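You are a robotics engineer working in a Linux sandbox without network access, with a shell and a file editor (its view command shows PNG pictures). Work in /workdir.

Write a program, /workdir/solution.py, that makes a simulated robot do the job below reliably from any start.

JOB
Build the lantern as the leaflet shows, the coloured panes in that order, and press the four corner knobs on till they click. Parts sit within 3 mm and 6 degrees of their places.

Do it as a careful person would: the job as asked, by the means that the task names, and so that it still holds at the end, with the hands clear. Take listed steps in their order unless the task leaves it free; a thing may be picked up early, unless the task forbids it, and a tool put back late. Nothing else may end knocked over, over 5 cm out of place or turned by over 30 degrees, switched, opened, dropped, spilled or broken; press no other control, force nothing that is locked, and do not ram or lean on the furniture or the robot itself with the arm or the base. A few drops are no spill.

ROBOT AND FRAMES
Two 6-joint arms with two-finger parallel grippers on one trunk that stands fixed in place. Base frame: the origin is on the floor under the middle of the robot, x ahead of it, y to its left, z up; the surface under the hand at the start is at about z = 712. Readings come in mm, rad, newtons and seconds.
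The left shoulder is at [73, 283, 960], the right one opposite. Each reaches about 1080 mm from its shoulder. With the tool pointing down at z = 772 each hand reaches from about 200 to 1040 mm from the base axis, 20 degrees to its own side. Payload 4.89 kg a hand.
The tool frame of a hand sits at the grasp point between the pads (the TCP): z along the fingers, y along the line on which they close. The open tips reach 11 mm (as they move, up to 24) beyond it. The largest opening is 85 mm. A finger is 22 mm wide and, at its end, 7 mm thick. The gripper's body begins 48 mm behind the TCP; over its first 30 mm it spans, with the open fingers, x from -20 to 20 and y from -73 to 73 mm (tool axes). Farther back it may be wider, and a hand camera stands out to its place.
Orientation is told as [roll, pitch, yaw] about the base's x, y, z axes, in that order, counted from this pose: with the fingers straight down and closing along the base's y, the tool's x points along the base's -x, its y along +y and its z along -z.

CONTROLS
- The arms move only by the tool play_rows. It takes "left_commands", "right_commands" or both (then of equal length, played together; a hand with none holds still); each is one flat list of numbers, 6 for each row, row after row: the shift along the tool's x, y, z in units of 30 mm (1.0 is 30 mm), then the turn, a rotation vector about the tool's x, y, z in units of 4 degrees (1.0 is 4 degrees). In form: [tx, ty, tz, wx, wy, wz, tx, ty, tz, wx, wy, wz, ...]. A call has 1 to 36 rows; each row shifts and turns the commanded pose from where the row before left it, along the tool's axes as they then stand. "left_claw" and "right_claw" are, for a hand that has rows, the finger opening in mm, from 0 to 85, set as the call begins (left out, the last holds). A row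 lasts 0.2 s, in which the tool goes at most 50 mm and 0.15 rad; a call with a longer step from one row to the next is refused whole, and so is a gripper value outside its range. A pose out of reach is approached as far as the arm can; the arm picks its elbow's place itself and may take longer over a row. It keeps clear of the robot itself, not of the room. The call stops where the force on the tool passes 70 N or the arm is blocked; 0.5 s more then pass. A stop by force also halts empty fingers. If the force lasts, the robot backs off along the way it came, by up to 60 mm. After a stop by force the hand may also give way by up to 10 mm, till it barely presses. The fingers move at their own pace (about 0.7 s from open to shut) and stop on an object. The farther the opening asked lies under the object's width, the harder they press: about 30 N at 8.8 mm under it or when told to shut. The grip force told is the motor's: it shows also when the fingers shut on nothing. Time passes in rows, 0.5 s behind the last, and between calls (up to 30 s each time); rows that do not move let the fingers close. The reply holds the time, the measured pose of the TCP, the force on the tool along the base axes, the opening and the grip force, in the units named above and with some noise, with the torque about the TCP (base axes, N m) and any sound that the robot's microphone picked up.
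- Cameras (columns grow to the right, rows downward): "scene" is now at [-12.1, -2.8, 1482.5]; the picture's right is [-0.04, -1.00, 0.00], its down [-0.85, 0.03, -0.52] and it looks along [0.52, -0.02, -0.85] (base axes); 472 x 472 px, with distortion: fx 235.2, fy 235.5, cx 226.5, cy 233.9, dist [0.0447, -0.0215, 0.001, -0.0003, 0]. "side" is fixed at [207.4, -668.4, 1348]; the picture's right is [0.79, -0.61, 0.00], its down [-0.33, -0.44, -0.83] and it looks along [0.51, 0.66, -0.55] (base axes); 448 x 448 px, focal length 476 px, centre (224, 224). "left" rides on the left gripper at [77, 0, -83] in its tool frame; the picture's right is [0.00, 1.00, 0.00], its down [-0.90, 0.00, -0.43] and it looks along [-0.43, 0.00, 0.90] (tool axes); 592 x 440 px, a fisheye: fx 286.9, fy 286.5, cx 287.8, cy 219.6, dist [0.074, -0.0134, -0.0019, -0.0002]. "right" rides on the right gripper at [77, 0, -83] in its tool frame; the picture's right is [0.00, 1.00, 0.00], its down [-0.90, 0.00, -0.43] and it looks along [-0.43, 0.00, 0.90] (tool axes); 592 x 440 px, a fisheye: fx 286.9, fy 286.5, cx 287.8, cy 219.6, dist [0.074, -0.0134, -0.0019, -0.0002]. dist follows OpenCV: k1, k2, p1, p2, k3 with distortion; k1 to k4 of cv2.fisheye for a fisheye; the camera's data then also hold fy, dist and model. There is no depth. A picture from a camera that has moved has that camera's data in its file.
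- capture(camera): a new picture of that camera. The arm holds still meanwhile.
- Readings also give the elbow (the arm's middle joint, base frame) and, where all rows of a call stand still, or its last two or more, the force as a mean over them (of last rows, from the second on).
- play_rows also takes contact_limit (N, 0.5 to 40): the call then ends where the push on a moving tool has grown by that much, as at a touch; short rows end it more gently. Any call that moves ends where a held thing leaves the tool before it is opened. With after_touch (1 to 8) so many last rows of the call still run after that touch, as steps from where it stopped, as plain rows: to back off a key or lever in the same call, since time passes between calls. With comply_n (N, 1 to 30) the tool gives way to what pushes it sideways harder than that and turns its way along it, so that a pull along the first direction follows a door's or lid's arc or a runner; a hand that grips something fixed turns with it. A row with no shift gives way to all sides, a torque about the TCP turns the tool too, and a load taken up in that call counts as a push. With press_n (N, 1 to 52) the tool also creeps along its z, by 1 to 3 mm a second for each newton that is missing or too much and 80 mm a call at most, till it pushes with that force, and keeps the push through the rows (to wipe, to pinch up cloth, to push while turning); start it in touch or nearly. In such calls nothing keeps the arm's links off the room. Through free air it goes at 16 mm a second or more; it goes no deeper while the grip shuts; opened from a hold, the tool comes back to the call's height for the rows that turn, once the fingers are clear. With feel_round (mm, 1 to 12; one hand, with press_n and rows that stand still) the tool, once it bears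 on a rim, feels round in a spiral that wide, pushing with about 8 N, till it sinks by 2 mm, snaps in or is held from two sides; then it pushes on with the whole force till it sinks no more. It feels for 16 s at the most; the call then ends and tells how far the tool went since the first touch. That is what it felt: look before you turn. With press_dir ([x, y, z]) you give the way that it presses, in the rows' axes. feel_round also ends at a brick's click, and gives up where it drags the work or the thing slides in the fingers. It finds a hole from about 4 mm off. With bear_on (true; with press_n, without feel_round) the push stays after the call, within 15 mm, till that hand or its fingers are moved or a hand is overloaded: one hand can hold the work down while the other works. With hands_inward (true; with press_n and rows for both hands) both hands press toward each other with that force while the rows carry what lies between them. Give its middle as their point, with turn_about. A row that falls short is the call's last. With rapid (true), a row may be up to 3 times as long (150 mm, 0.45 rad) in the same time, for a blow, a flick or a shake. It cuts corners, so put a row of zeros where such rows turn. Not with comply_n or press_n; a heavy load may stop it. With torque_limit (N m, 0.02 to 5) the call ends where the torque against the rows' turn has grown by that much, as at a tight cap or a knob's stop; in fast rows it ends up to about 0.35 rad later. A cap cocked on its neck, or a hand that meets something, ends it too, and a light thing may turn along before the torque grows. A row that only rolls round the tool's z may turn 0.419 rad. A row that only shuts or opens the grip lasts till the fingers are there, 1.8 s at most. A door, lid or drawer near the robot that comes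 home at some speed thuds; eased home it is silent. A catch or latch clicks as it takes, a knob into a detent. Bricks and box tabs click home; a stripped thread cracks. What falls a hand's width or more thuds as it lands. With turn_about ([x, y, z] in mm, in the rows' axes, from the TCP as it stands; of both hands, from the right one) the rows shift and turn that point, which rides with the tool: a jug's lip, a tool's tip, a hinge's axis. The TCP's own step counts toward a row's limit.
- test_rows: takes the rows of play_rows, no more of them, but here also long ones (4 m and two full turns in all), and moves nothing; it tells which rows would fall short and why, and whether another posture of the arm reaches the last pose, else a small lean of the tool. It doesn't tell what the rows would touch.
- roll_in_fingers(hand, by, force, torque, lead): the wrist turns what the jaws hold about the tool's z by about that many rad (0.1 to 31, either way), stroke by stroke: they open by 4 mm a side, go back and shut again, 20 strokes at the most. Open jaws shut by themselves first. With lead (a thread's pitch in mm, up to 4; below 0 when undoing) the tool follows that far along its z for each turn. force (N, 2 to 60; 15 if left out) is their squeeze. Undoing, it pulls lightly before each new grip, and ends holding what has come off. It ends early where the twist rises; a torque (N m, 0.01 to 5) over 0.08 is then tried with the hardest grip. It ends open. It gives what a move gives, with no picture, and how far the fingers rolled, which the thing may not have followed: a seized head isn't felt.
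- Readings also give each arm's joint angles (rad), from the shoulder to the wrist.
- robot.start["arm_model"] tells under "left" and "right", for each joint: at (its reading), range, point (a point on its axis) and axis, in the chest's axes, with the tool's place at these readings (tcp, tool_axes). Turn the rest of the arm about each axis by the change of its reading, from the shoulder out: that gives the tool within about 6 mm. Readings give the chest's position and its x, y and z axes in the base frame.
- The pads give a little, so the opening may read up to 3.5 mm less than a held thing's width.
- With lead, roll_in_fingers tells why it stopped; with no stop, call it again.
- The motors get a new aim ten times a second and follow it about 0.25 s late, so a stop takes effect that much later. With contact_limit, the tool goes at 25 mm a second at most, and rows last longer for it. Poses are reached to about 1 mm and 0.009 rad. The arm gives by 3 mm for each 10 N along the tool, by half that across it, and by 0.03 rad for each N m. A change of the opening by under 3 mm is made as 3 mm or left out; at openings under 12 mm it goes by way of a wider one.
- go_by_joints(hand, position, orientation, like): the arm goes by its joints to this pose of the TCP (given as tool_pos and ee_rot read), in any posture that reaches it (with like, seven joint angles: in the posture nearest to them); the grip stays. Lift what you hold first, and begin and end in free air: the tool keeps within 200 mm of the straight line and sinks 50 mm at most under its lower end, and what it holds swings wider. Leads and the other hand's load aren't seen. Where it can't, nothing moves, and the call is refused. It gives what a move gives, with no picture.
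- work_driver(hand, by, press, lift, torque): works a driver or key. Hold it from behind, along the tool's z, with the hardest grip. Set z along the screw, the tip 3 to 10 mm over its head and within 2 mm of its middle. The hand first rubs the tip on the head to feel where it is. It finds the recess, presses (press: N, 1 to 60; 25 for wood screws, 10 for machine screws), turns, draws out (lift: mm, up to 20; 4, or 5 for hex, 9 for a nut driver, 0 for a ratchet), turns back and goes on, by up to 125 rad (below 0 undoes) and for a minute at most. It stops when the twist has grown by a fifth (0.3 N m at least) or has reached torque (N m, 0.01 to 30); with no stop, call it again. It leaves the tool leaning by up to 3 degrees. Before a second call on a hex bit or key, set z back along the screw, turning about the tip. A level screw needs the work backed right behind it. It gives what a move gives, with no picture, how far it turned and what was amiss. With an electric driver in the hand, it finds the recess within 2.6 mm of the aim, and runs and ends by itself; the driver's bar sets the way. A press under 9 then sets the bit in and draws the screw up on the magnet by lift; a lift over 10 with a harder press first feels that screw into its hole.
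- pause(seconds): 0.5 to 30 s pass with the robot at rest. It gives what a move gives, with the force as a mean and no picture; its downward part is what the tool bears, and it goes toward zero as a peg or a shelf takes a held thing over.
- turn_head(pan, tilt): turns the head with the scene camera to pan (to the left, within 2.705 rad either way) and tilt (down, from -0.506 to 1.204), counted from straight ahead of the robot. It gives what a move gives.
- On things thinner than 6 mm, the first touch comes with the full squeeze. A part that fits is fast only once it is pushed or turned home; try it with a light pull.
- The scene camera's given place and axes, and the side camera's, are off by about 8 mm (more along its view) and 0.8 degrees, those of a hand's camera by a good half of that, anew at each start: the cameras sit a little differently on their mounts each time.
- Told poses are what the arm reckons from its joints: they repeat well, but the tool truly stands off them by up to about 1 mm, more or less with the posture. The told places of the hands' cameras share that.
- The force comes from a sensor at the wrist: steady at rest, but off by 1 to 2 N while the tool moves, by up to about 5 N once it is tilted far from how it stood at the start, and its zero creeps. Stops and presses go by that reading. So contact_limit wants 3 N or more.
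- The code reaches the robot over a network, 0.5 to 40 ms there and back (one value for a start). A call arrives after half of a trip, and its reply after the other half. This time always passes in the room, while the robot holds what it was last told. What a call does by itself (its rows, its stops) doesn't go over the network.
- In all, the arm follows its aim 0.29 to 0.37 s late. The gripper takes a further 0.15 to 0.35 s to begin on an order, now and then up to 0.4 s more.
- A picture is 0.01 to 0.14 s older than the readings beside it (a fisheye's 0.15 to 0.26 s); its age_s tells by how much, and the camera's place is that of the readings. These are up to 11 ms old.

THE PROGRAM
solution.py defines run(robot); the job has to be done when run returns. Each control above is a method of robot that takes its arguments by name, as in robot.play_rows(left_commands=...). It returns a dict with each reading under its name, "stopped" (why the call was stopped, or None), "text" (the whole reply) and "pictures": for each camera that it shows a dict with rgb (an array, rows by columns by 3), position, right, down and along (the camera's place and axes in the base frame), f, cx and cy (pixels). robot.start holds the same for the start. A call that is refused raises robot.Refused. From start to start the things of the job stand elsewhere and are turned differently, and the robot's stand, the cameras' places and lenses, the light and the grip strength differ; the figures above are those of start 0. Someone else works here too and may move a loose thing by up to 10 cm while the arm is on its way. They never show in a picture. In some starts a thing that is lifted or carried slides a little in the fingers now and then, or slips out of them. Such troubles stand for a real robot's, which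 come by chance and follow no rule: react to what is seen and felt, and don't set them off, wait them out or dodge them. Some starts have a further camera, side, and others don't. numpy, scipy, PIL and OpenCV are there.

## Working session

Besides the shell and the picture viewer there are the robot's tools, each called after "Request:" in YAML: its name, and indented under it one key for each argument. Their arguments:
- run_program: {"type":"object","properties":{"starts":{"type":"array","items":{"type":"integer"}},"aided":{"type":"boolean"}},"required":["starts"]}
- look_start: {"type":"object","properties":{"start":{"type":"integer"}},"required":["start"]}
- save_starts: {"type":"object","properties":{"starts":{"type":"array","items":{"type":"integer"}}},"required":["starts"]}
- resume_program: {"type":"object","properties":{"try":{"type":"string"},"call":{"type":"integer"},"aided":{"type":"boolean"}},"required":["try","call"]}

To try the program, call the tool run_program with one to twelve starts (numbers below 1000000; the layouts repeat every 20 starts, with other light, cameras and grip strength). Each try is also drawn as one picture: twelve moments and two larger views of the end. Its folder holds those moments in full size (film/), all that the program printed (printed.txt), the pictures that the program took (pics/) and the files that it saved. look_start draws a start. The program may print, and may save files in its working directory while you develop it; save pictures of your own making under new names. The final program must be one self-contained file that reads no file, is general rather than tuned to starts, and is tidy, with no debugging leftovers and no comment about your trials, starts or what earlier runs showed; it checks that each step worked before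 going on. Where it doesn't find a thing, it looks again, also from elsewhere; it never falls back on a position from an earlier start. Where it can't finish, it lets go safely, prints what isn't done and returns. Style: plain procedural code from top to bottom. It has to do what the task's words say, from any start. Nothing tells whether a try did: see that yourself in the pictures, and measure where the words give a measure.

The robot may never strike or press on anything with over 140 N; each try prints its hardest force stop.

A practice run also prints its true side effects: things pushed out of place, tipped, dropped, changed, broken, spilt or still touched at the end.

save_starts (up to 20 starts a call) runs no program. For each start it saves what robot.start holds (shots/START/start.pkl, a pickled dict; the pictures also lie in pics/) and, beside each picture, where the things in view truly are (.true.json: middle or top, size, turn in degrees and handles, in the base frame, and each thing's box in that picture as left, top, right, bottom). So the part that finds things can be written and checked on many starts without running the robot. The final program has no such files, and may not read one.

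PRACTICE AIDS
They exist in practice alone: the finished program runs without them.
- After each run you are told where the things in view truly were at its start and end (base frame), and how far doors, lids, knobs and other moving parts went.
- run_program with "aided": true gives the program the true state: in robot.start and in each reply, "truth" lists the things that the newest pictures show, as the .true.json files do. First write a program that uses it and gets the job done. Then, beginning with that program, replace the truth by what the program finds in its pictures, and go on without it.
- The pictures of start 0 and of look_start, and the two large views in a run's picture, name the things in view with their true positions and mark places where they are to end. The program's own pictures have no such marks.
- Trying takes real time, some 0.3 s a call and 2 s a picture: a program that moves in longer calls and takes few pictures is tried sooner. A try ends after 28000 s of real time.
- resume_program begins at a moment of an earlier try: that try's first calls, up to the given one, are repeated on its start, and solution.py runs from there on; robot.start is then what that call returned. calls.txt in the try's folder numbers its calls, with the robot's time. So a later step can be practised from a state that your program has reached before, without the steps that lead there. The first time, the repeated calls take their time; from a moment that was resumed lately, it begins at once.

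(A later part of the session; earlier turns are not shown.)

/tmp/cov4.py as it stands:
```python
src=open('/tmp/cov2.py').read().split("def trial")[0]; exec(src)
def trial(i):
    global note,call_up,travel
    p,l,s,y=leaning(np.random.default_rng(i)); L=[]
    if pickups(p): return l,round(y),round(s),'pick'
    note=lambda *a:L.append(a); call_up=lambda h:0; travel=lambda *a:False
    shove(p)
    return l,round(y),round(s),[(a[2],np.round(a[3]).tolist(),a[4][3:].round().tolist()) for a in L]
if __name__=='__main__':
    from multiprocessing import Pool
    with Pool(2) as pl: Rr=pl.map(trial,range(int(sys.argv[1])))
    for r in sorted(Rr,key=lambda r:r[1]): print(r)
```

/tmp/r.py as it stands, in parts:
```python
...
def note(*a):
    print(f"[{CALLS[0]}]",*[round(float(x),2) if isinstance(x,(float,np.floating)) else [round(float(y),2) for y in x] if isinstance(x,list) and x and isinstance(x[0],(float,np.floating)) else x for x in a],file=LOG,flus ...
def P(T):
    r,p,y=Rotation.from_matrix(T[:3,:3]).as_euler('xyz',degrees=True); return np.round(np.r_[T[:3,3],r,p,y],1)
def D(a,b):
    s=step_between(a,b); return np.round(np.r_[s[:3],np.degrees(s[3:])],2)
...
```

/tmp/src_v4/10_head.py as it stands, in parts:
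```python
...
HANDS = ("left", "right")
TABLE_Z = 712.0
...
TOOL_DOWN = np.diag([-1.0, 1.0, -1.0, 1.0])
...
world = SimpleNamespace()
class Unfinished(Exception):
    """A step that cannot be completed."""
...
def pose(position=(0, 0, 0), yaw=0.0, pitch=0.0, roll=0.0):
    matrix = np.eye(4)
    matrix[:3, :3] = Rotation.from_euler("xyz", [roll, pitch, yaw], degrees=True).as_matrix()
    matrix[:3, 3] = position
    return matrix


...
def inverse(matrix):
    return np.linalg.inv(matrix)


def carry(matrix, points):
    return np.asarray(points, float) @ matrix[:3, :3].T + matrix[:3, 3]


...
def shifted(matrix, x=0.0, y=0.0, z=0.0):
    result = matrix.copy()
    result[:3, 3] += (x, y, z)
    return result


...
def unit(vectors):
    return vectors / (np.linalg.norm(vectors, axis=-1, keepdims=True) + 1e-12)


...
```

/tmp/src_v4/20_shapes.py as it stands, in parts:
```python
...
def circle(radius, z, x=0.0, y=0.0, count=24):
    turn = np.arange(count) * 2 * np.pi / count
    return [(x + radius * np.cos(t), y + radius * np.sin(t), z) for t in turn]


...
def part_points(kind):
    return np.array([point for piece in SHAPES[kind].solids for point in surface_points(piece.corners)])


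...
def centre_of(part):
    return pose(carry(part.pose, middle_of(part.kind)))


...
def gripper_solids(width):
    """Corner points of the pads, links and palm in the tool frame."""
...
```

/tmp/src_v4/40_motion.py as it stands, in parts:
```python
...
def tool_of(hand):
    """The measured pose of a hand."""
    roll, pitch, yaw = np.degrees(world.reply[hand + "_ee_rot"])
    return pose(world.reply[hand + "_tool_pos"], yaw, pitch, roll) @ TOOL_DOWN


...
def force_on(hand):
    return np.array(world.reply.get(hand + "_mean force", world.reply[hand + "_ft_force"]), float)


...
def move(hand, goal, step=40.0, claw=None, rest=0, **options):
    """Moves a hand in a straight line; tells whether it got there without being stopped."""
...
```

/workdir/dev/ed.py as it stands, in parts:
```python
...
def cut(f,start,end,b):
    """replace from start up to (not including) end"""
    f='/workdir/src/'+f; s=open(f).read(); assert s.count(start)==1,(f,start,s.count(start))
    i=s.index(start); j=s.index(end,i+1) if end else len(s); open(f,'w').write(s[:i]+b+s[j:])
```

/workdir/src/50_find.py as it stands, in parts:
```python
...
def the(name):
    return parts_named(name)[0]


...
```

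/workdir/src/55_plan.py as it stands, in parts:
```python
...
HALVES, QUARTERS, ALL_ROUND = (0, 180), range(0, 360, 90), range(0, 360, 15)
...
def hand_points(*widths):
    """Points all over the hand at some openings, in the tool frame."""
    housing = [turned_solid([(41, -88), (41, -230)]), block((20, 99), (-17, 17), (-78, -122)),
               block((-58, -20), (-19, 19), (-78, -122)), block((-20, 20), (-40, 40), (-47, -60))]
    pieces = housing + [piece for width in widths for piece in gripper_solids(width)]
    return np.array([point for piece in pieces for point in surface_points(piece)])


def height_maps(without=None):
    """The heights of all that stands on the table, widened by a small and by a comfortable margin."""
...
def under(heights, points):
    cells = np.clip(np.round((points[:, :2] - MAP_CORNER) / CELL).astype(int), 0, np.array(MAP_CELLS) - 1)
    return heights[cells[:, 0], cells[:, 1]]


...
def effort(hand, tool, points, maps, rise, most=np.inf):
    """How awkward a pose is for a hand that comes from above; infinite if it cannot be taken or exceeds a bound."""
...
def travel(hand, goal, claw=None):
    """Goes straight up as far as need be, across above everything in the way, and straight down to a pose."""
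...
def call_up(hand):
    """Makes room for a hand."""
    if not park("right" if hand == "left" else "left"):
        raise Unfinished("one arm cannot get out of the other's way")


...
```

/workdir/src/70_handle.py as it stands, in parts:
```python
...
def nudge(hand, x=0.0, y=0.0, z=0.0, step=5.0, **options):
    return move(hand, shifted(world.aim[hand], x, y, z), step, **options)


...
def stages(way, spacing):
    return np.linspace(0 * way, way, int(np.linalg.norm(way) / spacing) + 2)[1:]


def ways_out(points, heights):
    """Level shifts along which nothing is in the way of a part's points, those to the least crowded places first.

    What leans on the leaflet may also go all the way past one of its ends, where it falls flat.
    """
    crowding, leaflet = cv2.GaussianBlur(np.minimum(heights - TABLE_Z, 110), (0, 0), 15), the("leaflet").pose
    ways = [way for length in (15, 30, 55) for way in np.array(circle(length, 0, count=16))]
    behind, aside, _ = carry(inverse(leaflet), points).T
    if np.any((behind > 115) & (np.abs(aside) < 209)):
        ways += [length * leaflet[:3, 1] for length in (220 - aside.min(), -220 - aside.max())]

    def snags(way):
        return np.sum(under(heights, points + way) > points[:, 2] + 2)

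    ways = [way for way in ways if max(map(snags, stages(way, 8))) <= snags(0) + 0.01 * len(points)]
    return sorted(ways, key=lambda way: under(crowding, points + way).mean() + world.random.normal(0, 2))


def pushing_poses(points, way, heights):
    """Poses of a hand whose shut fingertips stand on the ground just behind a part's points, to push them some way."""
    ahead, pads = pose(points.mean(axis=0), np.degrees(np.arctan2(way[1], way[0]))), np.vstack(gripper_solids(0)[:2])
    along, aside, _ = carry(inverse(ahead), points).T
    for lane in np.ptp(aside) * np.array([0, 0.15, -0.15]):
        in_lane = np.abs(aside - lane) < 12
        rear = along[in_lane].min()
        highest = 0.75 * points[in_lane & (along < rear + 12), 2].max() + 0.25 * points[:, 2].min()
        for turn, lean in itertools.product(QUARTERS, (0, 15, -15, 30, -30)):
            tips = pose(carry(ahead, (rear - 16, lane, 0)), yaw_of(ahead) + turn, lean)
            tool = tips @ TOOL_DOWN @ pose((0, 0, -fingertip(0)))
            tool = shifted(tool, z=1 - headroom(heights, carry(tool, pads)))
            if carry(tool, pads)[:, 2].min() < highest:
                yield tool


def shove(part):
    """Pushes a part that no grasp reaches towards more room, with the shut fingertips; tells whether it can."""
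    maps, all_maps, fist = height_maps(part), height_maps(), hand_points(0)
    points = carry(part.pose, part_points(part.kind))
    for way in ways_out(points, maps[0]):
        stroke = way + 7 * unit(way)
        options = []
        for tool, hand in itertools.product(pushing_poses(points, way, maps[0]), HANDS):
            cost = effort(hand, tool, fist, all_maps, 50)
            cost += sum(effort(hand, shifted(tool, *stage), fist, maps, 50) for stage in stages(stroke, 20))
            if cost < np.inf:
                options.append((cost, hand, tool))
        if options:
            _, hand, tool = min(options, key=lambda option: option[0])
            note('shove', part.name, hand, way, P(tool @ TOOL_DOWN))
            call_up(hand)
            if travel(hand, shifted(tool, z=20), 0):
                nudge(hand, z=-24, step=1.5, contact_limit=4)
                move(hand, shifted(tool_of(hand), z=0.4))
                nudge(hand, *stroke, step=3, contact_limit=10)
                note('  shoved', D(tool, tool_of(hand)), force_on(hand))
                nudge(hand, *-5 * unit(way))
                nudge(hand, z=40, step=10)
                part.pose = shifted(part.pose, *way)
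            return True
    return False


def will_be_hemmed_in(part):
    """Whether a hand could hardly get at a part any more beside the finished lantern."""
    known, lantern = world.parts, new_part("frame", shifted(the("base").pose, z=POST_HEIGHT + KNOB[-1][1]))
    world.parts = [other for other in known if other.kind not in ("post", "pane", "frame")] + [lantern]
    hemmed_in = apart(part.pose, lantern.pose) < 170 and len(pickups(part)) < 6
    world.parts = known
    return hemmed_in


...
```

Request:
run_program:
  starts: [200,203,205,206,210,211,213,218]
  aided: true

```text
start 200: the program ran to its end; ended at 1954 s after 993 calls; force stops 0; side effects: none; picture: runs/065_start200/film.png
truly, at the start (base frame, mm): grooved lantern post middle [775.0, 280.0, 778.0], turned -90.0 degrees; grooved lantern post middle [775.0, 210.0, 778.0], turned -90.0 degrees; grooved lantern post middle [700.0, 280.0, 778.0], turned 0.0 degrees; grooved lantern post middle [700.0, 210.0, 778.0], turned 0.0 degrees; red resin pane middle [779.0, -355.0, 763.0], turned -90.0 degrees; yellow resin pane middle [709.0, -220.0, 763.0], turned -90.0 degrees; green resin pane middle [779.0, -220.0, 763.0], turned -90.0 degrees; blue resin pane middle [709.0, -355.0, 763.0], turned -90.0 degrees; battery tea light middle [519.0, -17.0, 735.0], turned -168.0 degrees; lantern top frame middle [590.0, -220.0, 730.0], turned -90.0 degrees; copper lantern roof middle [627.0, -359.0, 744.0], turned -115.0 degrees; corner knob middle [707.0, 165.0, 728.0], turned 160.0 degrees; corner knob middle [570.0, 167.0, 728.0], turned -77.0 degrees; corner knob middle [817.0, 213.0, 722.0], turned -170.0 degrees; corner knob middle [565.0, 264.0, 728.0], turned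 -115.0 degrees; lantern base middle [705.0, -50.0, 726.0], turned -90.0 degrees
truly, at the end (base frame, mm): grooved lantern post middle [658.0, -97.0, 782.0], turned -180.0 degrees; grooved lantern post middle [753.0, -97.0, 782.0], turned -92.0 degrees; grooved lantern post middle [753.0, -3.0, 782.0], turned 0.0 degrees; grooved lantern post middle [658.0, -3.0, 782.0], turned 90.0 degrees; red resin pane middle [658.0, -49.0, 779.0], turned -90.0 degrees; yellow resin pane middle [705.0, -97.0, 779.0], turned 1.0 degrees; green resin pane middle [753.0, -50.0, 779.0], turned -90.0 degrees; blue resin pane middle [706.0, -2.0, 779.0], turned -180.0 degrees; battery tea light middle [704.0, -50.0, 747.0], turned -168.0 degrees; lantern top frame middle [705.0, -50.0, 830.0], turned 0.0 degrees; copper lantern roof middle [706.0, -50.0, 854.0], turned -90.0 degrees; corner knob middle [658.0, -97.0, 845.0], turned 172.0 degrees; corner knob middle [658.0, -3.0, 845.0], turned -91.0 degrees; corner knob middle [753.0, -3.0, 845.0], turned 159.0 degrees; corner knob middle [753.0, -97.0, 845.0], turned -150.0 degrees
truly, parts that move: middle desk unit top drawer slides from 0 (shut) to 313 (open) mm: 0 at the start, 0 to 0 on the way, 0 at the end
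The lantern is built.

start 203: the program ran to its end; ended at 1492 s after 776 calls; force stops 0; side effects: none; picture: runs/065_start203/film.png
truly, at the start (base frame, mm): grooved lantern post middle [825.0, 130.0, 778.0], turned -90.0 degrees; grooved lantern post middle [825.0, 60.0, 778.0], turned -90.0 degrees; grooved lantern post middle [750.0, 130.0, 778.0], turned 0.0 degrees; grooved lantern post middle [750.0, 60.0, 778.0], turned 0.0 degrees; red resin pane middle [829.0, -505.0, 763.0], turned -90.0 degrees; yellow resin pane middle [759.0, -370.0, 763.0], turned -90.0 degrees; green resin pane middle [829.0, -370.0, 763.0], turned -90.0 degrees; blue resin pane middle [759.0, -505.0, 763.0], turned -90.0 degrees; battery tea light middle [662.0, -91.0, 736.0], turned 157.0 degrees; lantern top frame middle [640.0, -370.0, 730.0], turned -90.0 degrees; copper lantern roof middle [611.0, -493.0, 744.0], turned -56.0 degrees; corner knob middle [869.0, 156.0, 722.0], turned 13.0 degrees; corner knob middle [563.0, -40.0, 722.0], turned -178.0 degrees; corner knob middle [564.0, 17.0, 722.0], turned 40.0 degrees; corner knob middle [543.0, -128.0, 722.0], turned -117.0 degrees; lantern project board middle [715.0, -200.0, 724.0], turned -90.0 degrees
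truly, at the end (base frame, mm): grooved lantern post middle [708.0, -154.0, 782.0], turned 89.0 degrees; grooved lantern post middle [708.0, -248.0, 782.0], turned 179.0 degrees; grooved lantern post middle [802.0, -248.0, 782.0], turned -91.0 degrees; grooved lantern post middle [803.0, -154.0, 782.0], turned -2.0 degrees; red resin pane middle [708.0, -201.0, 779.0], turned 90.0 degrees; yellow resin pane middle [755.0, -248.0, 779.0], turned -180.0 degrees; green resin pane middle [803.0, -202.0, 779.0], turned -90.0 degrees; blue resin pane middle [755.0, -154.0, 779.0], turned 0.0 degrees; battery tea light middle [755.0, -201.0, 747.0], turned 155.0 degrees; lantern top frame middle [756.0, -201.0, 830.0], turned 180.0 degrees; copper lantern roof middle [756.0, -201.0, 854.0], turned 0.0 degrees; corner knob middle [708.0, -154.0, 845.0], turned -33.0 degrees; corner knob middle [708.0, -248.0, 845.0], turned -179.0 degrees; corner knob middle [803.0, -154.0, 845.0], turned 11.0 degrees; corner knob middle [802.0, -248.0, 845.0], turned -132.0 degrees; left desk unit top drawer middle [534.0, 383.0, 603.0], slid to 0.0 (shut 0.0, open 313.0)
truly, parts that move: left desk unit top drawer slides from 0 (shut) to 313 (open) mm: 0 at the start, 0 to 0 on the way, 0 at the end; middle desk unit top drawer slides from 0 (shut) to 313 (open) mm: 0 at the start, 0 to 0 on the way, 0 at the end
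The lantern is built.

start 205: the program ran to its end; ended at 1545 s after 732 calls; force stops 0; side effects: none; picture: runs/065_start205/film.png
truly, at the start (base frame, mm): grooved lantern post middle [775.0, 130.0, 778.0], turned -90.0 degrees; grooved lantern post middle [775.0, 60.0, 778.0], turned -90.0 degrees; grooved lantern post middle [700.0, 130.0, 778.0], turned 0.0 degrees; grooved lantern post middle [700.0, 60.0, 778.0], turned 0.0 degrees; red resin pane middle [779.0, -505.0, 763.0], turned -90.0 degrees; yellow resin pane middle [709.0, -370.0, 763.0], turned -90.0 degrees; green resin pane middle [779.0, -370.0, 763.0], turned -90.0 degrees; blue resin pane middle [709.0, -505.0, 763.0], turned -90.0 degrees; battery tea light middle [614.0, -45.0, 736.0], turned 59.0 degrees; lantern top frame middle [590.0, -370.0, 730.0], turned -90.0 degrees; copper lantern roof middle [510.0, -220.0, 742.0], turned 33.0 degrees; corner knob middle [658.0, 167.0, 728.0], turned 70.0 degrees; corner knob middle [511.0, 129.0, 722.0], turned -44.0 degrees; corner knob middle [615.0, -174.0, 728.0], turned -77.0 degrees; corner knob middle [743.0, -57.0, 728.0], turned 38.0 degrees; lantern project board middle [665.0, -200.0, 724.0], turned -90.0 degrees
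truly, at the end (base frame, mm): grooved lantern post middle [658.0, -153.0, 782.0], turned 90.0 degrees; grooved lantern post middle [752.0, -248.0, 782.0], turned -91.0 degrees; grooved lantern post middle [658.0, -247.0, 782.0], turned 180.0 degrees; grooved lantern post middle [752.0, -154.0, 782.0], turned -1.0 degrees; red resin pane middle [658.0, -200.0, 779.0], turned 90.0 degrees; yellow resin pane middle [705.0, -248.0, 779.0], turned 180.0 degrees; green resin pane middle [752.0, -201.0, 779.0], turned -90.0 degrees; blue resin pane middle [705.0, -153.0, 779.0], turned 0.0 degrees; battery tea light middle [704.0, -201.0, 747.0], turned 50.0 degrees; lantern top frame middle [706.0, -200.0, 830.0], turned 0.0 degrees; copper lantern roof middle [706.0, -200.0, 854.0], turned 90.0 degrees; corner knob middle [658.0, -153.0, 845.0], turned 55.0 degrees; corner knob middle [752.0, -154.0, 845.0], turned -74.0 degrees; corner knob middle [658.0, -247.0, 845.0], turned -104.0 degrees; corner knob middle [752.0, -248.0, 845.0], turned 24.0 degrees; left desk unit top drawer middle [484.0, 383.0, 603.0], slid to 0.0 (shut 0.0, open 313.0)
truly, parts that move: left desk unit top drawer slides from 0 (shut) to 313 (open) mm: 0 at the start, 0 to 0 on the way, 0 at the end; middle desk unit top drawer slides from 0 (shut) to 313 (open) mm: 0 at the start, 0 to 0 on the way, 0 at the end
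The lantern is built.

start 206: the program ran to its end; ended at 1357 s after 706 calls; force stops 0; side effects: none; picture: runs/065_start206/film.png
truly, at the start (base frame, mm): grooved lantern post middle [675.0, 280.0, 778.0], turned -90.0 degrees; grooved lantern post middle [675.0, 210.0, 778.0], turned -90.0 degrees; grooved lantern post middle [600.0, 280.0, 778.0], turned 0.0 degrees; grooved lantern post middle [600.0, 210.0, 778.0], turned 0.0 degrees; red resin pane middle [679.0, -355.0, 763.0], turned -90.0 degrees; yellow resin pane middle [609.0, -220.0, 763.0], turned -90.0 degrees; green resin pane middle [679.0, -220.0, 763.0], turned -90.0 degrees; blue resin pane middle [609.0, -355.0, 763.0], turned -90.0 degrees; battery tea light middle [465.0, 53.0, 736.0], turned -89.0 degrees; lantern top frame middle [490.0, -220.0, 730.0], turned -90.0 degrees; copper lantern roof middle [451.0, -369.0, 744.0], turned 28.0 degrees; corner knob middle [607.0, 60.0, 728.0], turned 26.0 degrees; corner knob middle [563.0, 170.0, 728.0], turned -50.0 degrees; corner knob middle [506.0, 138.0, 728.0], turned 140.0 degrees; corner knob middle [482.0, -103.0, 728.0], turned 145.0 degrees; felt pen middle [913.0, 236.0, 1010.0], turned -100.0 degrees
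truly, at the end (base frame, mm): grooved lantern post middle [558.0, -97.0, 782.0], turned -180.0 degrees; grooved lantern post middle [652.0, -97.0, 782.0], turned -90.0 degrees; grooved lantern post middle [652.0, -3.0, 782.0], turned 1.0 degrees; grooved lantern post middle [558.0, -3.0, 782.0], turned 90.0 degrees; red resin pane middle [558.0, -49.0, 779.0], turned -90.0 degrees; yellow resin pane middle [604.0, -97.0, 779.0], turned 0.0 degrees; green resin pane middle [653.0, -50.0, 779.0], turned -90.0 degrees; blue resin pane middle [604.0, -2.0, 779.0], turned 180.0 degrees; battery tea light middle [605.0, -50.0, 747.0], turned -137.0 degrees; lantern top frame middle [605.0, -49.0, 830.0], turned 0.0 degrees; copper lantern roof middle [604.0, -48.0, 854.0], turned 90.0 degrees; corner knob middle [558.0, -97.0, 845.0], turned 38.0 degrees; corner knob middle [652.0, -97.0, 845.0], turned -51.0 degrees; corner knob middle [558.0, -3.0, 845.0], turned 126.0 degrees; corner knob middle [652.0, -3.0, 845.0], turned 169.0 degrees
truly, parts that move: middle desk unit top drawer slides from 0 (shut) to 313 (open) mm: 0 at the start, 0 to 0 on the way, 0 at the end
The lantern is built.

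start 210: the program ran to its end; ended at 1160 s after 392 calls; force stops 0; side effects: none; picture: runs/065_start210/film.png
truly, at the start (base frame, mm): grooved lantern post middle [725.0, 230.0, 778.0], turned -90.0 degrees; grooved lantern post middle [725.0, 160.0, 778.0], turned -90.0 degrees; grooved lantern post middle [650.0, 230.0, 778.0], turned 0.0 degrees; grooved lantern post middle [650.0, 160.0, 778.0], turned 0.0 degrees; red resin pane middle [729.0, -405.0, 763.0], turned -90.0 degrees; yellow resin pane middle [659.0, -270.0, 763.0], turned -90.0 degrees; green resin pane middle [729.0, -270.0, 763.0], turned -90.0 degrees; blue resin pane middle [659.0, -405.0, 763.0], turned -90.0 degrees; battery tea light middle [594.0, 197.0, 736.0], turned -60.0 degrees; lantern top frame middle [540.0, -270.0, 730.0], turned -90.0 degrees; copper lantern roof middle [466.0, -445.0, 743.0], turned 46.0 degrees; corner knob middle [461.0, 100.0, 722.0], turned 133.0 degrees; corner knob middle [513.0, -39.0, 728.0], turned 179.0 degrees; corner knob middle [620.0, 67.0, 728.0], turned 45.0 degrees; corner knob middle [483.0, 37.0, 728.0], turned 45.0 degrees; felt pen middle [963.0, 186.0, 1010.0], turned -100.0 degrees
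truly, at the end (base frame, mm): grooved lantern post middle [609.0, -147.0, 782.0], turned -180.0 degrees; grooved lantern post middle [702.0, -147.0, 782.0], turned -90.0 degrees; grooved lantern post middle [702.0, -53.0, 782.0], turned 0.0 degrees; grooved lantern post middle [608.0, -53.0, 782.0], turned 90.0 degrees; red resin pane middle [729.0, -405.0, 763.0], turned -90.0 degrees; yellow resin pane middle [659.0, -270.0, 763.0], turned -90.0 degrees; green resin pane middle [766.0, -63.0, 750.0], turned 90.0 degrees; blue resin pane middle [656.0, -53.0, 779.0], turned -180.0 degrees; battery tea light middle [655.0, -100.0, 747.0], turned -102.0 degrees; lantern top frame middle [540.0, -270.0, 730.0], turned -90.0 degrees; copper lantern roof middle [466.0, -445.0, 743.0], turned 46.0 degrees; corner knob middle [461.0, 100.0, 722.0], turned 133.0 degrees; corner knob middle [513.0, -39.0, 728.0], turned 179.0 degrees; corner knob middle [620.0, 67.0, 728.0], turned 45.0 degrees; corner knob middle [483.0, 37.0, 728.0], turned 45.0 degrees
Stopped: a green pane would not go into its place
Not built in: 1 x frame, 1 x green pane, 1 x yellow pane, 1 x red pane, 1 x roof, 4 x knob

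start 211: the program ran to its end; ended at 1470 s after 792 calls; force stops 0; side effects: none; picture: runs/065_start211/film.png
truly, at the start (base frame, mm): grooved lantern post middle [675.0, 280.0, 778.0], turned -90.0 degrees; grooved lantern post middle [675.0, 210.0, 778.0], turned -90.0 degrees; grooved lantern post middle [600.0, 280.0, 778.0], turned 0.0 degrees; grooved lantern post middle [600.0, 210.0, 778.0], turned 0.0 degrees; red resin pane middle [679.0, -355.0, 763.0], turned -90.0 degrees; yellow resin pane middle [609.0, -220.0, 763.0], turned -90.0 degrees; green resin pane middle [679.0, -220.0, 763.0], turned -90.0 degrees; blue resin pane middle [609.0, -355.0, 763.0], turned -90.0 degrees; battery tea light middle [476.0, 88.0, 736.0], turned 157.0 degrees; lantern top frame middle [490.0, -220.0, 730.0], turned -90.0 degrees; copper lantern roof middle [540.0, -393.0, 744.0], turned 95.0 degrees; corner knob middle [577.0, 327.0, 728.0], turned 78.0 degrees; corner knob middle [556.0, 231.0, 728.0], turned -125.0 degrees; corner knob middle [492.0, -35.0, 728.0], turned 59.0 degrees; corner knob middle [412.0, -28.0, 722.0], turned 46.0 degrees; felt pen middle [913.0, 236.0, 1010.0], turned -100.0 degrees
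truly, at the end (base frame, mm): grooved lantern post middle [559.0, -97.0, 782.0], turned -179.0 degrees; grooved lantern post middle [558.0, -3.0, 782.0], turned 91.0 degrees; grooved lantern post middle [653.0, -2.0, 782.0], turned 1.0 degrees; grooved lantern post middle [653.0, -97.0, 782.0], turned -90.0 degrees; red resin pane middle [558.0, -50.0, 779.0], turned -89.0 degrees; yellow resin pane middle [607.0, -98.0, 779.0], turned 0.0 degrees; green resin pane middle [653.0, -49.0, 779.0], turned -90.0 degrees; blue resin pane middle [606.0, -3.0, 779.0], turned 0.0 degrees; battery tea light middle [606.0, -50.0, 747.0], turned 114.0 degrees; lantern top frame middle [606.0, -50.0, 830.0], turned 0.0 degrees; copper lantern roof middle [607.0, -50.0, 854.0], turned 90.0 degrees; corner knob middle [559.0, -97.0, 845.0], turned 62.0 degrees; corner knob middle [654.0, -97.0, 845.0], turned -156.0 degrees; corner knob middle [653.0, -2.0, 845.0], turned 60.0 degrees; corner knob middle [558.0, -3.0, 845.0], turned 74.0 degrees
The lantern is built.

start 213: the program ran to its end; ended at 1181 s after 624 calls; force stops 0; side effects: none; picture: runs/065_start213/film.png
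truly, at the start (base frame, mm): grooved lantern post middle [825.0, 180.0, 778.0], turned -90.0 degrees; grooved lantern post middle [825.0, 110.0, 778.0], turned -90.0 degrees; grooved lantern post middle [750.0, 180.0, 778.0], turned 0.0 degrees; grooved lantern post middle [750.0, 110.0, 778.0], turned 0.0 degrees; red resin pane middle [829.0, -455.0, 763.0], turned -90.0 degrees; yellow resin pane middle [759.0, -320.0, 763.0], turned -90.0 degrees; green resin pane middle [829.0, -320.0, 763.0], turned -90.0 degrees; blue resin pane middle [759.0, -455.0, 763.0], turned -90.0 degrees; battery tea light middle [747.0, 228.0, 736.0], turned -144.0 degrees; lantern top frame middle [640.0, -320.0, 730.0], turned -90.0 degrees; copper lantern roof middle [561.0, -509.0, 742.0], turned -106.0 degrees; corner knob middle [677.0, 243.0, 722.0], turned 106.0 degrees; corner knob middle [843.0, 239.0, 722.0], turned 23.0 degrees; corner knob middle [657.0, -179.0, 728.0], turned 103.0 degrees; corner knob middle [829.0, -38.0, 728.0], turned 66.0 degrees; lantern project board middle [715.0, -150.0, 724.0], turned -90.0 degrees
truly, at the end (base frame, mm): grooved lantern post middle [708.0, -197.0, 782.0], turned 179.0 degrees; grooved lantern post middle [708.0, -103.0, 782.0], turned 90.0 degrees; grooved lantern post middle [802.0, -103.0, 782.0], turned 0.0 degrees; grooved lantern post middle [802.0, -197.0, 782.0], turned -90.0 degrees; red resin pane middle [709.0, -151.0, 779.0], turned 90.0 degrees; yellow resin pane middle [755.0, -198.0, 779.0], turned 180.0 degrees; green resin pane middle [803.0, -151.0, 779.0], turned -90.0 degrees; blue resin pane middle [755.0, -103.0, 779.0], turned 0.0 degrees; battery tea light middle [754.0, -151.0, 747.0],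 turned 11.0 degrees; lantern top frame middle [756.0, -150.0, 830.0], turned -180.0 degrees; copper lantern roof middle [756.0, -150.0, 854.0], turned -90.0 degrees; corner knob middle [708.0, -197.0, 845.0], turned 136.0 degrees; corner knob middle [708.0, -103.0, 845.0], turned 68.0 degrees; corner knob middle [802.0, -103.0, 845.0], turned 117.0 degrees; corner knob middle [802.0, -197.0, 845.0], turned 66.0 degrees; left desk unit top drawer middle [534.0, 433.0, 603.0], slid to 0.0 (shut 0.0, open 313.0)
truly, parts that move: left desk unit top drawer slides from 0 (shut) to 313 (open) mm: 0 at the start, 0 to 0 on the way, 0 at the end; middle desk unit top drawer slides from 0 (shut) to 313 (open) mm: 0 at the start, 0 to 0 on the way, 0 at the end
The lantern is built.

start 218: the program ran to its end; ended at 1362 s after 655 calls; force stops 0; side effects: none; picture: runs/065_start218/film.png
truly, at the start (base frame, mm): grooved lantern post middle [725.0, 230.0, 778.0], turned -90.0 degrees; grooved lantern post middle [725.0, 160.0, 778.0], turned -90.0 degrees; grooved lantern post middle [650.0, 230.0, 778.0], turned 0.0 degrees; grooved lantern post middle [650.0, 160.0, 778.0], turned 0.0 degrees; red resin pane middle [729.0, -405.0, 763.0], turned -90.0 degrees; yellow resin pane middle [659.0, -270.0, 763.0], turned -90.0 degrees; green resin pane middle [729.0, -270.0, 763.0], turned -90.0 degrees; blue resin pane middle [659.0, -405.0, 763.0], turned -90.0 degrees; battery tea light middle [478.0, 38.0, 736.0], turned 151.0 degrees; lantern top frame middle [540.0, -270.0, 730.0], turned -90.0 degrees; copper lantern roof middle [593.0, -485.0, 744.0], turned -152.0 degrees; corner knob middle [605.0, 166.0, 728.0], turned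 102.0 degrees; corner knob middle [545.0, 171.0, 728.0], turned -66.0 degrees; corner knob middle [574.0, 71.0, 728.0], turned -151.0 degrees; corner knob middle [732.0, -190.0, 728.0], turned -158.0 degrees; felt pen middle [963.0, 186.0, 1010.0], turned -100.0 degrees
truly, at the end (base frame, mm): grooved lantern post middle [609.0, -148.0, 782.0], turned -178.0 degrees; grooved lantern post middle [703.0, -147.0, 782.0], turned -89.0 degrees; grooved lantern post middle [701.0, -53.0, 782.0], turned 1.0 degrees; grooved lantern post middle [608.0, -54.0, 782.0], turned 91.0 degrees; red resin pane middle [608.0, -102.0, 779.0], turned -89.0 degrees; yellow resin pane middle [657.0, -148.0, 779.0], turned -179.0 degrees; green resin pane middle [702.0, -100.0, 779.0], turned -89.0 degrees; blue resin pane middle [654.0, -54.0, 779.0], turned -179.0 degrees; battery tea light middle [655.0, -101.0, 747.0], turned 146.0 degrees; lantern top frame middle [655.0, -101.0, 830.0], turned -179.0 degrees; copper lantern roof middle [656.0, -100.0, 854.0], turned -89.0 degrees; corner knob middle [609.0, -148.0, 845.0], turned 88.0 degrees; corner knob middle [703.0, -147.0, 845.0], turned -94.0 degrees; corner knob middle [608.0, -54.0, 845.0], turned -165.0 degrees; corner knob middle [701.0, -53.0, 845.0], turned 147.0 degrees
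truly, parts that move: left desk unit top drawer slides from 0 (shut) to 313 (open) mm: 0 at the start, 0 to 0 on the way, 0 at the end; middle desk unit top drawer slides from 0 (shut) to 313 (open) mm: 0 at the start, 0 to 0 on the way, 0 at the end
The lantern is built.
```

```bash
cd /workdir; for r in runs/065_*; do echo "== $r"; grep "DROPPED\|LOST\|NOWAY\|shove \|relay\|room\|UNFIN\|STRAYED" $r/log.txt | sed 's/  */ /g' | awk '{print $1,$2,$3,$4,$5,$6,$7}' | tr '\n' '|' | cut -c1-900; echo; done; grep -A12 "DROPPED green" runs/065_start210/log.txt | cut -c1-150
```

```text
== runs/065_start200
[181] DROPPED blue pane [ 711.3 -354.8|[183] LOST blue pane 0.0  |[227] DROPPED green pane [ 767.4 -132.1|[229] LOST green pane 0.0  |[301] DROPPED green pane [ 710.7 -353.1|[303] LOST green pane 0.0  |[390] DROPPED yellow pane [ 711.5 -220.1|[392] LOST yellow pane 0.0  |[575] DROPPED yellow pane [ 705.7 -156.|[577] LOST yellow pane 0.0  |[660] relay yellow pane [586.5 77.4 726.8|

== runs/065_start203
[50] LOST post 0.0   |[161] DROPPED post [ 804. -154.1 777.9|[163] LOST post 6.0   |[189] DROPPED post [ 803. -153.7 798.2|[191] LOST post 0.0   |[274] DROPPED post [ 709.7 -154.1 797.8|[276] LOST post 0.0   |[340] DROPPED post [ 709.6 -153.7 797.8|[342] LOST post 0.0   |[404] DROPPED post [ 600.1 -201. 798.|[406] LOST post 0.0   |

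== runs/065_start205
[77] DROPPED post [ 752.6 -248.1 864.4|[79] LOST post 0.0   |[107] DROPPED post [ 751.8 -247.4 778.8|[109] LOST post 5.9   |[242] LOST light 36.0   |[288] DROPPED blue pane [ 705. -233.|[290] LOST blue pane 0.0  |[410] DROPPED frame [ 680.5 -251.1 868.6|[412] LOST frame 0.0   |[507] DROPPED frame [ 633.8 -338.7 856.5|[509] LOST frame 0.0   |

== runs/065_start206
[163] DROPPED light [604. -50. 852.9 0.2|[165] LOST light 36.4   |[212] DROPPED blue pane [ 609.2 -330.6|[214] LOST blue pane 0.0  |[285] DROPPED yellow pane [ 609.7 -218.9|[287] LOST yellow pane 0.0  |[497] DROPPED knob [ 481.7 -102. 835.9|[499] LOST knob 0.0   |[507] relay knob [ 498.2 129.9 743.3|[534] relay knob [498.4 125.5 745.1 180.|[559] relay knob [498.5 125.6 745.1 180.|[585] relay knob [489.3 125.2 733.5 5.6|

== runs/065_start210
[47] DROPPED post [651. 229.3 764.8 0.1|[49] LOST post 9.0   |[244] DROPPED green pane [ 721.4 -214.1|[246] LOST green pane 0.0  |[260] NOWAY green pane [734.2 -63.5 717.9|[266] NOWAY green pane [733. -63. 718.8|[272] NOWAY green pane [732.8 -63.4 718.8|[278] NOWAY green pane [800.6 -63.1 778.1|[284] NOWAY green pane [733. -63.1 719.1|[294] NOWAY green pane [732.9 -63.3 718.7|[304] NOWAY green pane [733. -63.1 718.6|[314] NOWAY green pane [733. -63.1 718.8|[320] NOWAY green pane [734.5 -63.6 718.|[326] NOWAY green pane [732.9 -63.3 718.8|[336] NOWAY green pane [733.1 -63.2 718.8|[342] NOWAY green pane [732.9 -63.2 719.|[348] NOWAY green pane [733. -63.2 718.5|[354] NOWAY green pane [800.5 -63.1 778.4|[360] NOWAY green pane [799.2 -62.6 780.|[366] NOWAY green pane [733. -63.5 718.6|[372] NOWAY green pane [732.9 -63. 718.8|[379] NOWAY green pane [733.1 -63.2 718.8|[385] NOWAY green pane [7

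== runs/065_start211
[76] DROPPED post [660.3 24.1 864.3 -0.1|[78] LOST post 0.0   |[308] DROPPED blue pane [ 609.2 -355.7|[310] LOST blue pane 0.0  |[475] DROPPED frame [ 489.4 -220. 802.6|[477] LOST frame 0.0   |[625] DROPPED knob [412.6 -28.7 853.7 0.7|[627] LOST knob 0.0   |[643] relay knob [495.8 125.9 743.3 180.|[670] relay knob [490.3 124.2 733.5 -0.1|

== runs/065_start213
[125] DROPPED post [824.4 179.2 761.8 -0.1|[127] LOST post 18.1   |[168] relay light [ 599.6 -1. 725.|[306] DROPPED red pane [ 829.1 -455.5|[308] LOST red pane 0.0  |[326] DROPPED red pane [ 830.7 -455.6|[328] LOST red pane 0.0  |[383] DROPPED red pane [ 760.9 -321.5|[385] LOST red pane 0.0  |[456] DROPPED knob [ 723.6 -142.9 875.2|[458] LOST knob 0.0   |

== runs/065_start218
[153] DROPPED light [478.3 37.4 790. -0.1|[155] LOST light 36.0   |[274] DROPPED red pane [ 729.2 -407.5|[276] LOST red pane 2.8  |[321] DROPPED frame [ 562.7 -246.2 859.2|[323] LOST frame 0.0   |[342] DROPPED frame [ 617.6 -165.8 863.5|[344] LOST frame 0.0   |[459] DROPPED frame [ 525. -255. 850.5|[461] LOST frame 0.0   |

[244] DROPPED green pane [ 721.4 -214.1  854.1    0.     0.1   90. ] B [ 656.3 -100.7]
[245]   !! None {'heard': 'thud'}
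[246] LOST green pane 0.0
[254]   stray green pane [722.2 -79.4] [27. 26.] 0.21 [746.8 -77.2 841.5 148.7   1.   81.1] 148.71
[254]   stray green pane [749.2 -94.1] [21.  9.] 0.78 [799.3 -62.3 779.3 132.3  -0.  -90. ] 132.31
[254] found green pane 0.78 [799.3 -62.3 779.3 132.3  -0.  -90. ]
[260]   stray green pane [742.9  -9.3] [22. 18.] 0.25 [ 790.2  -63.3  689.4   20.7   11.5 -154.8] 23.55
[260]   stray green pane [751.1 -62.3] [43. 20.] 0.71 [734.2 -63.5 717.9  44.1   1.   90.1] 44.14
[260] found green pane 0.71 [734.2 -63.5 717.9  44.1   1.   90.1]
[260] TRUE green pane [766.0, -63.0, 750.0] 90.0 133 EST [765.5  -62.96 750.21]
[260]    tilt 44.14
[260] AGAIN green pane
[260] NOWAY green pane [734.2 -63.5 717.9  44.1   1.   90.1]
```

```bash
cd /workdir; cat > /tmp/e3.py <<'P'
exec(open('/workdir/dev/ed.py').read())
cut('70_handle.py','def ways_out(points, heights):','def pushing_poses(','''def ways_out(points, heights):
    """Level shifts along which nothing is in the way of a part's points, those to the least crowded places first.

    What leans on the leaflet may have to go a long way along it.
    """
    crowding, leaflet = cv2.GaussianBlur(np.minimum(heights - TABLE_Z, 110), (0, 0), 15), the("leaflet").pose
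    ways = [way for length in (15, 30, 55) for way in np.array(circle(length, 0, count=16))]
    behind, aside, _ = carry(inverse(leaflet), points).T
    if np.any((behind > 115) & (np.abs(aside) < 209)):
        ways += [(place - aside.mean()) * leaflet[:3, 1] for place in (-265, -160, 160, 265)]

    def snags(way):
        return np.sum(under(heights, points + way) > points[:, 2] + 2)

    ways = [way for way in ways if max(map(snags, stages(way, 8))) <= snags(0) + 0.01 * len(points)]
    return sorted(ways, key=lambda way: under(crowding, points + way).mean() + world.random.normal(0, 2))


''')
cut('70_handle.py','def shove(part):','def will_be_hemmed_in(','''def dragging_poses(pane):
    """Poses of a hand whose shut fingertips stand on the upper face of a pane."""
    pads, normal = np.vstack(gripper_solids(0)[:2]), pane.pose[:3, 1] * np.sign(pane.pose[2, 1])
    for turn, lean in itertools.product(QUARTERS, (0, 15, -15)):
        tool = pose(centre_of(pane)[:3, 3], turn, lean) @ TOOL_DOWN
        yield shifted(tool, z=(1.5 - np.min((carry(tool, pads) - pane.pose[:3, 3]) @ normal)) / normal[2])


def shove(part):
    """Moves a part that no grasp reaches towards more room; tells whether it can.

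    The shut fingertips drag a pane that shows its face, and push anything else from behind.
    """
    maps, fist, points = height_maps(part), hand_points(0), carry(part.pose, part_points(part.kind))
    drag = part.kind == "pane" and abs(part.pose[2, 1]) > 0.45
    maps_at_first = maps if drag else height_maps()
    for way in ways_out(points, maps[0]):
        stroke, options = way if drag else way + 7 * unit(way), []
        for tool, hand in itertools.product(dragging_poses(part) if drag else pushing_poses(points, way, maps[0]), HANDS):
            costs = [effort(hand, shifted(tool, *stage), fist, maps, 50) for stage in stages(stroke, 20)]
            options.append((effort(hand, tool, fist, maps_at_first, 50) + max(costs), hand, tool))
        cost, hand, tool = min(options, key=lambda option: option[0], default=(np.inf, None, None))
        if cost < np.inf:
            note('shove', part.name, hand, way, P(tool @ TOOL_DOWN))
            call_up(hand)
            if travel(hand, shifted(tool, z=20), 0):
                nudge(hand, z=-24, step=1.5, contact_limit=4)
                note('  touched', D(tool, tool_of(hand)), force_on(hand))
                if drag:
                    nudge(hand, rest=4, press_n=4, press_dir=(-tool[2, :3]).tolist())
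                    note('  pressed', D(tool, tool_of(hand)), force_on(hand))
                    nudge(hand, *stroke, step=5, press_n=4, press_dir=(-tool[2, :3]).tolist())
                else:
                    move(hand, shifted(tool_of(hand), z=0.4))
                    nudge(hand, *stroke, step=3, contact_limit=10)
                    nudge(hand, *-5 * unit(way))
                note('  shoved', D(tool, tool_of(hand)), force_on(hand))
                nudge(hand, z=40, step=10)
                part.pose = shifted(part.pose, *way)
            return True
    return False


''')
P
python3 /tmp/e3.py; python3 /tmp/cov4.py 40 | cut -c1-100; ls runs/065_start210/k2[56]*; cat > /tmp/seqP.py <<'P'
SALT=0; MAXD=0; TMAX=4.0; PD=dict(post=0,light=0,pane=0,frame=0,knob=0,roof=0)
LATE=0; STOP='green'
def prepare():
    for h in HANDS: world.aim[h]=tool_of(h)
_mark=mark
def mark(name):
    _mark(name)
    if name==STOP: raise Unfinished('test done')
clear_hands=lambda:None
P
dev/resume3.sh 065_start210 k260_green_pane_i2.pkl 260 'prepare(); inspect("green pane", pose((765,-63,750)))' /tmp/seqP.py
```

```text
(False, -197, 54, [('right', [-0.0, -55.0, 0.0], [0.0, 0.0, 0.0])])
(False, -182, 50, [('right', [-51.0, -21.0, 0.0], [0.0, 0.0, 0.0])])
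(False, -167, 49, [('right', [-2.0, 433.0, 0.0], [0.0, 0.0, 0.0])])
(False, -163, 59, [])
(False, -161, 54, [('right', [0.0, -102.0, -0.0], [0.0, 0.0, 0.0])])
(True, -152, 54, [('right', [0.0, -111.0, -0.0], [0.0, 0.0, 0.0])])
(True, -151, 58, [])
(True, -137, 56, [('right', [0.0, -126.0, -0.0], [0.0, 0.0, 0.0])])
(True, -129, 58, [('right', [0.0, -134.0, -0.0], [0.0, 0.0, 0.0])])
(True, -127, 52, [('right', [0.0, -136.0, -0.0], [0.0, 0.0, 0.0])])
(True, -117, 60, [])
(False, -115, 56, [])
(False, -110, 54, [('right', [1.0, -153.0, -0.0], [0.0, 0.0, 0.0])])
(True, -102, 47, 'pick')
(False, -96, 50, [('right', [-1.0, 363.0, 0.0], [0.0, 0.0, 0.0])])
(True, -89, 42, 'pick')
(True, -75, 43, 'pick')
(False, -66, 54, [('right', [1.0, -197.0, -0.0], [0.0, 0.0, 0.0])])
(True, -65, 45, [('right', [-1.0, 332.0, 0.0], [0.0, 0.0, 0.0])])
(True, -51, 42, [('right', [-1.0, 317.0, 0.0], [0.0, 0.0, 0.0])])
(False, -47, 39, [('right', [-21.0, -51.0, 0.0], [0.0, 0.0, 0.0])])
(True, -44, 45, [('right', [-21.0, -51.0, 0.0], [0.0, 0.0, 0.0])])
(False, -43, 39, [('right', [-1.0, 310.0, 0.0], [0.0, 0.0, 0.0])])
(False, -42, 57, [])
(False, -35, 46, [('right', [-1.0, 302.0, 0.0], [0.0, 0.0, 0.0])])
(False, -34, 43, [('right', [-21.0, -51.0, 0.0], [0.0, 0.0, 0.0])])
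(False, -23, 40, [('right', [-21.0, -51.0, 0.0], [0.0, 0.0, 0.0])])
(False, -15, 48, [('right', [-1.0, 282.0, 0.0], [0.0, 0.0, 0.0])])
(False, -2, 46, [('right', [-1.0, 269.0, 0.0], [0.0, 0.0, 0.0])])
(True, -1, 37, 'pick')
(False, -1, 57, [])
(False, 2, 57, [])
(False, 11, 56, [])
(True, 12, 39, 'pick')
(True, 15, 59, [])
(True, 21, 60, [])
(True, 32, 42, [('right', [-21.0, 51.0, 0.0], [0.0, 0.0, 0.0])])
(True, 36, 47, [('right', [-1.0, 231.0, 0.0], [0.0, 0.0, 0.0])])
(True, 43, 44, [('right', [-1.0, 224.0, 0.0], [0.0, 0.0, 0.0])])
(False, 54, 45, [('right', [-1.0, 213.0, 0.0], [0.0, 0.0, 0.0])])
runs/065_start210/k254_green_pane_i0.pkl
runs/065_start210/k254_green_pane_i1.pkl
runs/065_start210/k254_green_pane_i2.pkl
runs/065_start210/k260_green_pane_i0.pkl
runs/065_start210/k260_green_pane_i1.pkl
runs/065_start210/k260_green_pane_i2.pkl
runs/065_start210/k266_green_pane_i0.pkl
runs/065_start210/k266_green_pane_i1.pkl
runs/065_start210/k266_green_pane_i2.pkl
2332 solution.py
```

Request:
resume_program:
  try: "065_start210"
  call: 260
  aided: true

```text
start 210: the program ran to its end; ended at 866 s after 202 calls; force stops 0; side effects: none; picture: runs/066_start210/film.png
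truly, at the start (base frame, mm): grooved lantern post middle [725.0, 230.0, 778.0], turned -90.0 degrees; grooved lantern post middle [725.0, 160.0, 778.0], turned -90.0 degrees; grooved lantern post middle [650.0, 230.0, 778.0], turned 0.0 degrees; grooved lantern post middle [650.0, 160.0, 778.0], turned 0.0 degrees; red resin pane middle [729.0, -405.0, 763.0], turned -90.0 degrees; yellow resin pane middle [659.0, -270.0, 763.0], turned -90.0 degrees; green resin pane middle [729.0, -270.0, 763.0], turned -90.0 degrees; blue resin pane middle [659.0, -405.0, 763.0], turned -90.0 degrees; battery tea light middle [594.0, 197.0, 736.0], turned -60.0 degrees; lantern top frame middle [540.0, -270.0, 730.0], turned -90.0 degrees; copper lantern roof middle [466.0, -445.0, 743.0], turned 46.0 degrees; corner knob middle [461.0, 100.0, 722.0], turned 133.0 degrees; corner knob middle [513.0, -39.0, 728.0], turned 179.0 degrees; corner knob middle [620.0, 67.0, 728.0], turned 45.0 degrees; corner knob middle [483.0, 37.0, 728.0], turned 45.0 degrees; felt pen middle [963.0, 186.0, 1010.0], turned -100.0 degrees
truly, at the end (base frame, mm): grooved lantern post middle [609.0, -147.0, 782.0], turned -180.0 degrees; grooved lantern post middle [703.0, -147.0, 782.0], turned -90.0 degrees; grooved lantern post middle [702.0, -53.0, 782.0], turned 0.0 degrees; grooved lantern post middle [608.0, -53.0, 782.0], turned 90.0 degrees; red resin pane middle [728.0, -405.0, 763.0], turned -90.0 degrees; yellow resin pane middle [658.0, -270.0, 763.0], turned -90.0 degrees; green resin pane middle [702.0, -101.0, 779.0], turned 91.0 degrees; blue resin pane middle [656.0, -53.0, 779.0], turned -180.0 degrees; battery tea light middle [655.0, -100.0, 747.0], turned -102.0 degrees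; lantern top frame middle [540.0, -270.0, 730.0], turned -90.0 degrees; copper lantern roof middle [465.0, -445.0, 743.0], turned 45.0 degrees; corner knob middle [461.0, 100.0, 722.0], turned 133.0 degrees; corner knob middle [513.0, -39.0, 728.0], turned 179.0 degrees; corner knob middle [620.0, 67.0, 728.0], turned 45.0 degrees; corner knob middle [483.0, 37.0, 728.0], turned 45.0 degrees; lantern base middle [655.0, -100.0, 726.0], turned -90.0 degrees
Stopped: test done
Not built in: 1 x frame, 1 x yellow pane, 1 x red pane, 1 x roof, 4 x knob
```

```bash
cd /workdir; grep -v "stray\|straddle\|probe\|lantern" runs/066_start210/log.txt | cut -c1-190 | head -70
```

```text
[266] found green pane 0.72 [733.3 -63.8 717.8  46.4  -0.6  91.8]
[266] MARK survey t 489.1 cpu 28
[266] NOWAY green pane [733.3 -63.8 717.8  46.4  -0.6  91.8]
[266] shove green pane right [-21.05  50.81   0.  ] [765.9 -63.1 786.4   0.    0.    0. ]
[269]   touched [-0.94  0.21  0.33  0.    0.    0.  ] [-0.3 -0.9  0.2]
[270]   pressed [-1.14  0.41  2.13  0.   -0.11  0.  ] [-1.26 -0.88  2.56]
[271]   shoved [20.46 50.11 17.63  0.   -0.11  0.  ] [-0.6  0.  -0.2]
[279] found green pane 0.78 [732.8 -63.2 719.   49.9  -0.1  89.8]
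[285] found green pane 0.43 [737.1 -63.6 717.3  38.5  -0.3  91.7]
[285] TRUE green pane [766.0, -63.0, 749.0] 90.0 131 EST [765.13 -62.92 752.54]
[285]    tilt 38.5
[285] AGAIN green pane
[285] take green pane right 26.5 [772.  -62.8 772.2   0.3   0.    1.7] -> [ 653.6 -405.2  782.6    0.   -38.5   -0.1]
[288]  loose green pane [0.5, 0.42] [735.8 -64.2 718.8  41.9   0.1  92.6] 41.9
[291]  loose green pane [0.38, 0.54] [731.8 -62.7 719.7  44.    1.   90.9] 44.02
[299]  gripped 84.6 34.9 [-0.74 -0.46  0.38] 0.32 -5.92
[304]  held green pane 0.67 [0.57, 0.72] [-2.65  0.27 -0.39  0.45  8.4   1.79]
[306]  held green pane 0.83 [0.83, 0.81] [-2.87  0.32  0.47  0.03  8.27  1.92]
[328]  held green pane 0.86 [0.86, 0.77] [-2.88  0.23  0.1   0.01  8.33  1.83]
[330]  held green pane 0.87 [0.87, 0.81] [-3.    0.33  0.79 -0.33  8.13  1.7 ]
[384]  held green pane 0.9 [0.9, 0.82] [-2.93  0.29  0.64 -0.56  7.98  1.63]
[386]   down [-0.79 -0.83 -7.13] [-0.4 -1.1  2.3] 0.16
[396] found green pane 0.74 [525.2 198.7 717.3   0.    0.4 151.1]
[396] TRUE green pane [524.0, 199.0, 763.0] 151.0 180 EST [524.93 198.86 762.32]
[396]    tilt 0.4
[396] AGAIN green pane
[396] take green pane left 0.1 [525.2 198.7 796.3   0.    0.  -28.9] -> [ 703.6 -100.5  811.1    0.1    0.   -89.7]
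[398]  loose green pane [0.83, 0.73] [524.7 198.7 718.    0.1   0.8 150.7] 0.82
[401]  loose green pane [0.8, 0.72] [524.8 198.8 718.   -0.    0.8 150.8] 0.8
[404]  gripped 2.7 31.7 [-0.65  0.2   0.34] 0.29 -0.18
[408]  held green pane 0.67 [0.67, 0.6] [ 0.48 -0.17 -0.19 -0.02  0.13  0.21]
[410]  held green pane 0.61 [0.61, 0.57] [ 0.38 -0.26 -0.24 -0.06  0.1   0.22]
[430]  held green pane 0.7 [0.7, 0.64] [ 0.56 -0.28 -0.12 -0.1   0.07  0.23]
[432]  held green pane 0.69 [0.69, 0.65] [ 0.46 -0.28 -0.17 -0.08  0.14  0.26]
[459]  seated [-0.41 -1.2   2.01] [-0.7 -0.2  0.1]
[462]  check green pane 0.85 [-0.01 -0.81  0.03 -0.59  0.01 -0.55]
[462] MARK green t 866.0 cpu 109
[462] UNFINISHED test done
```

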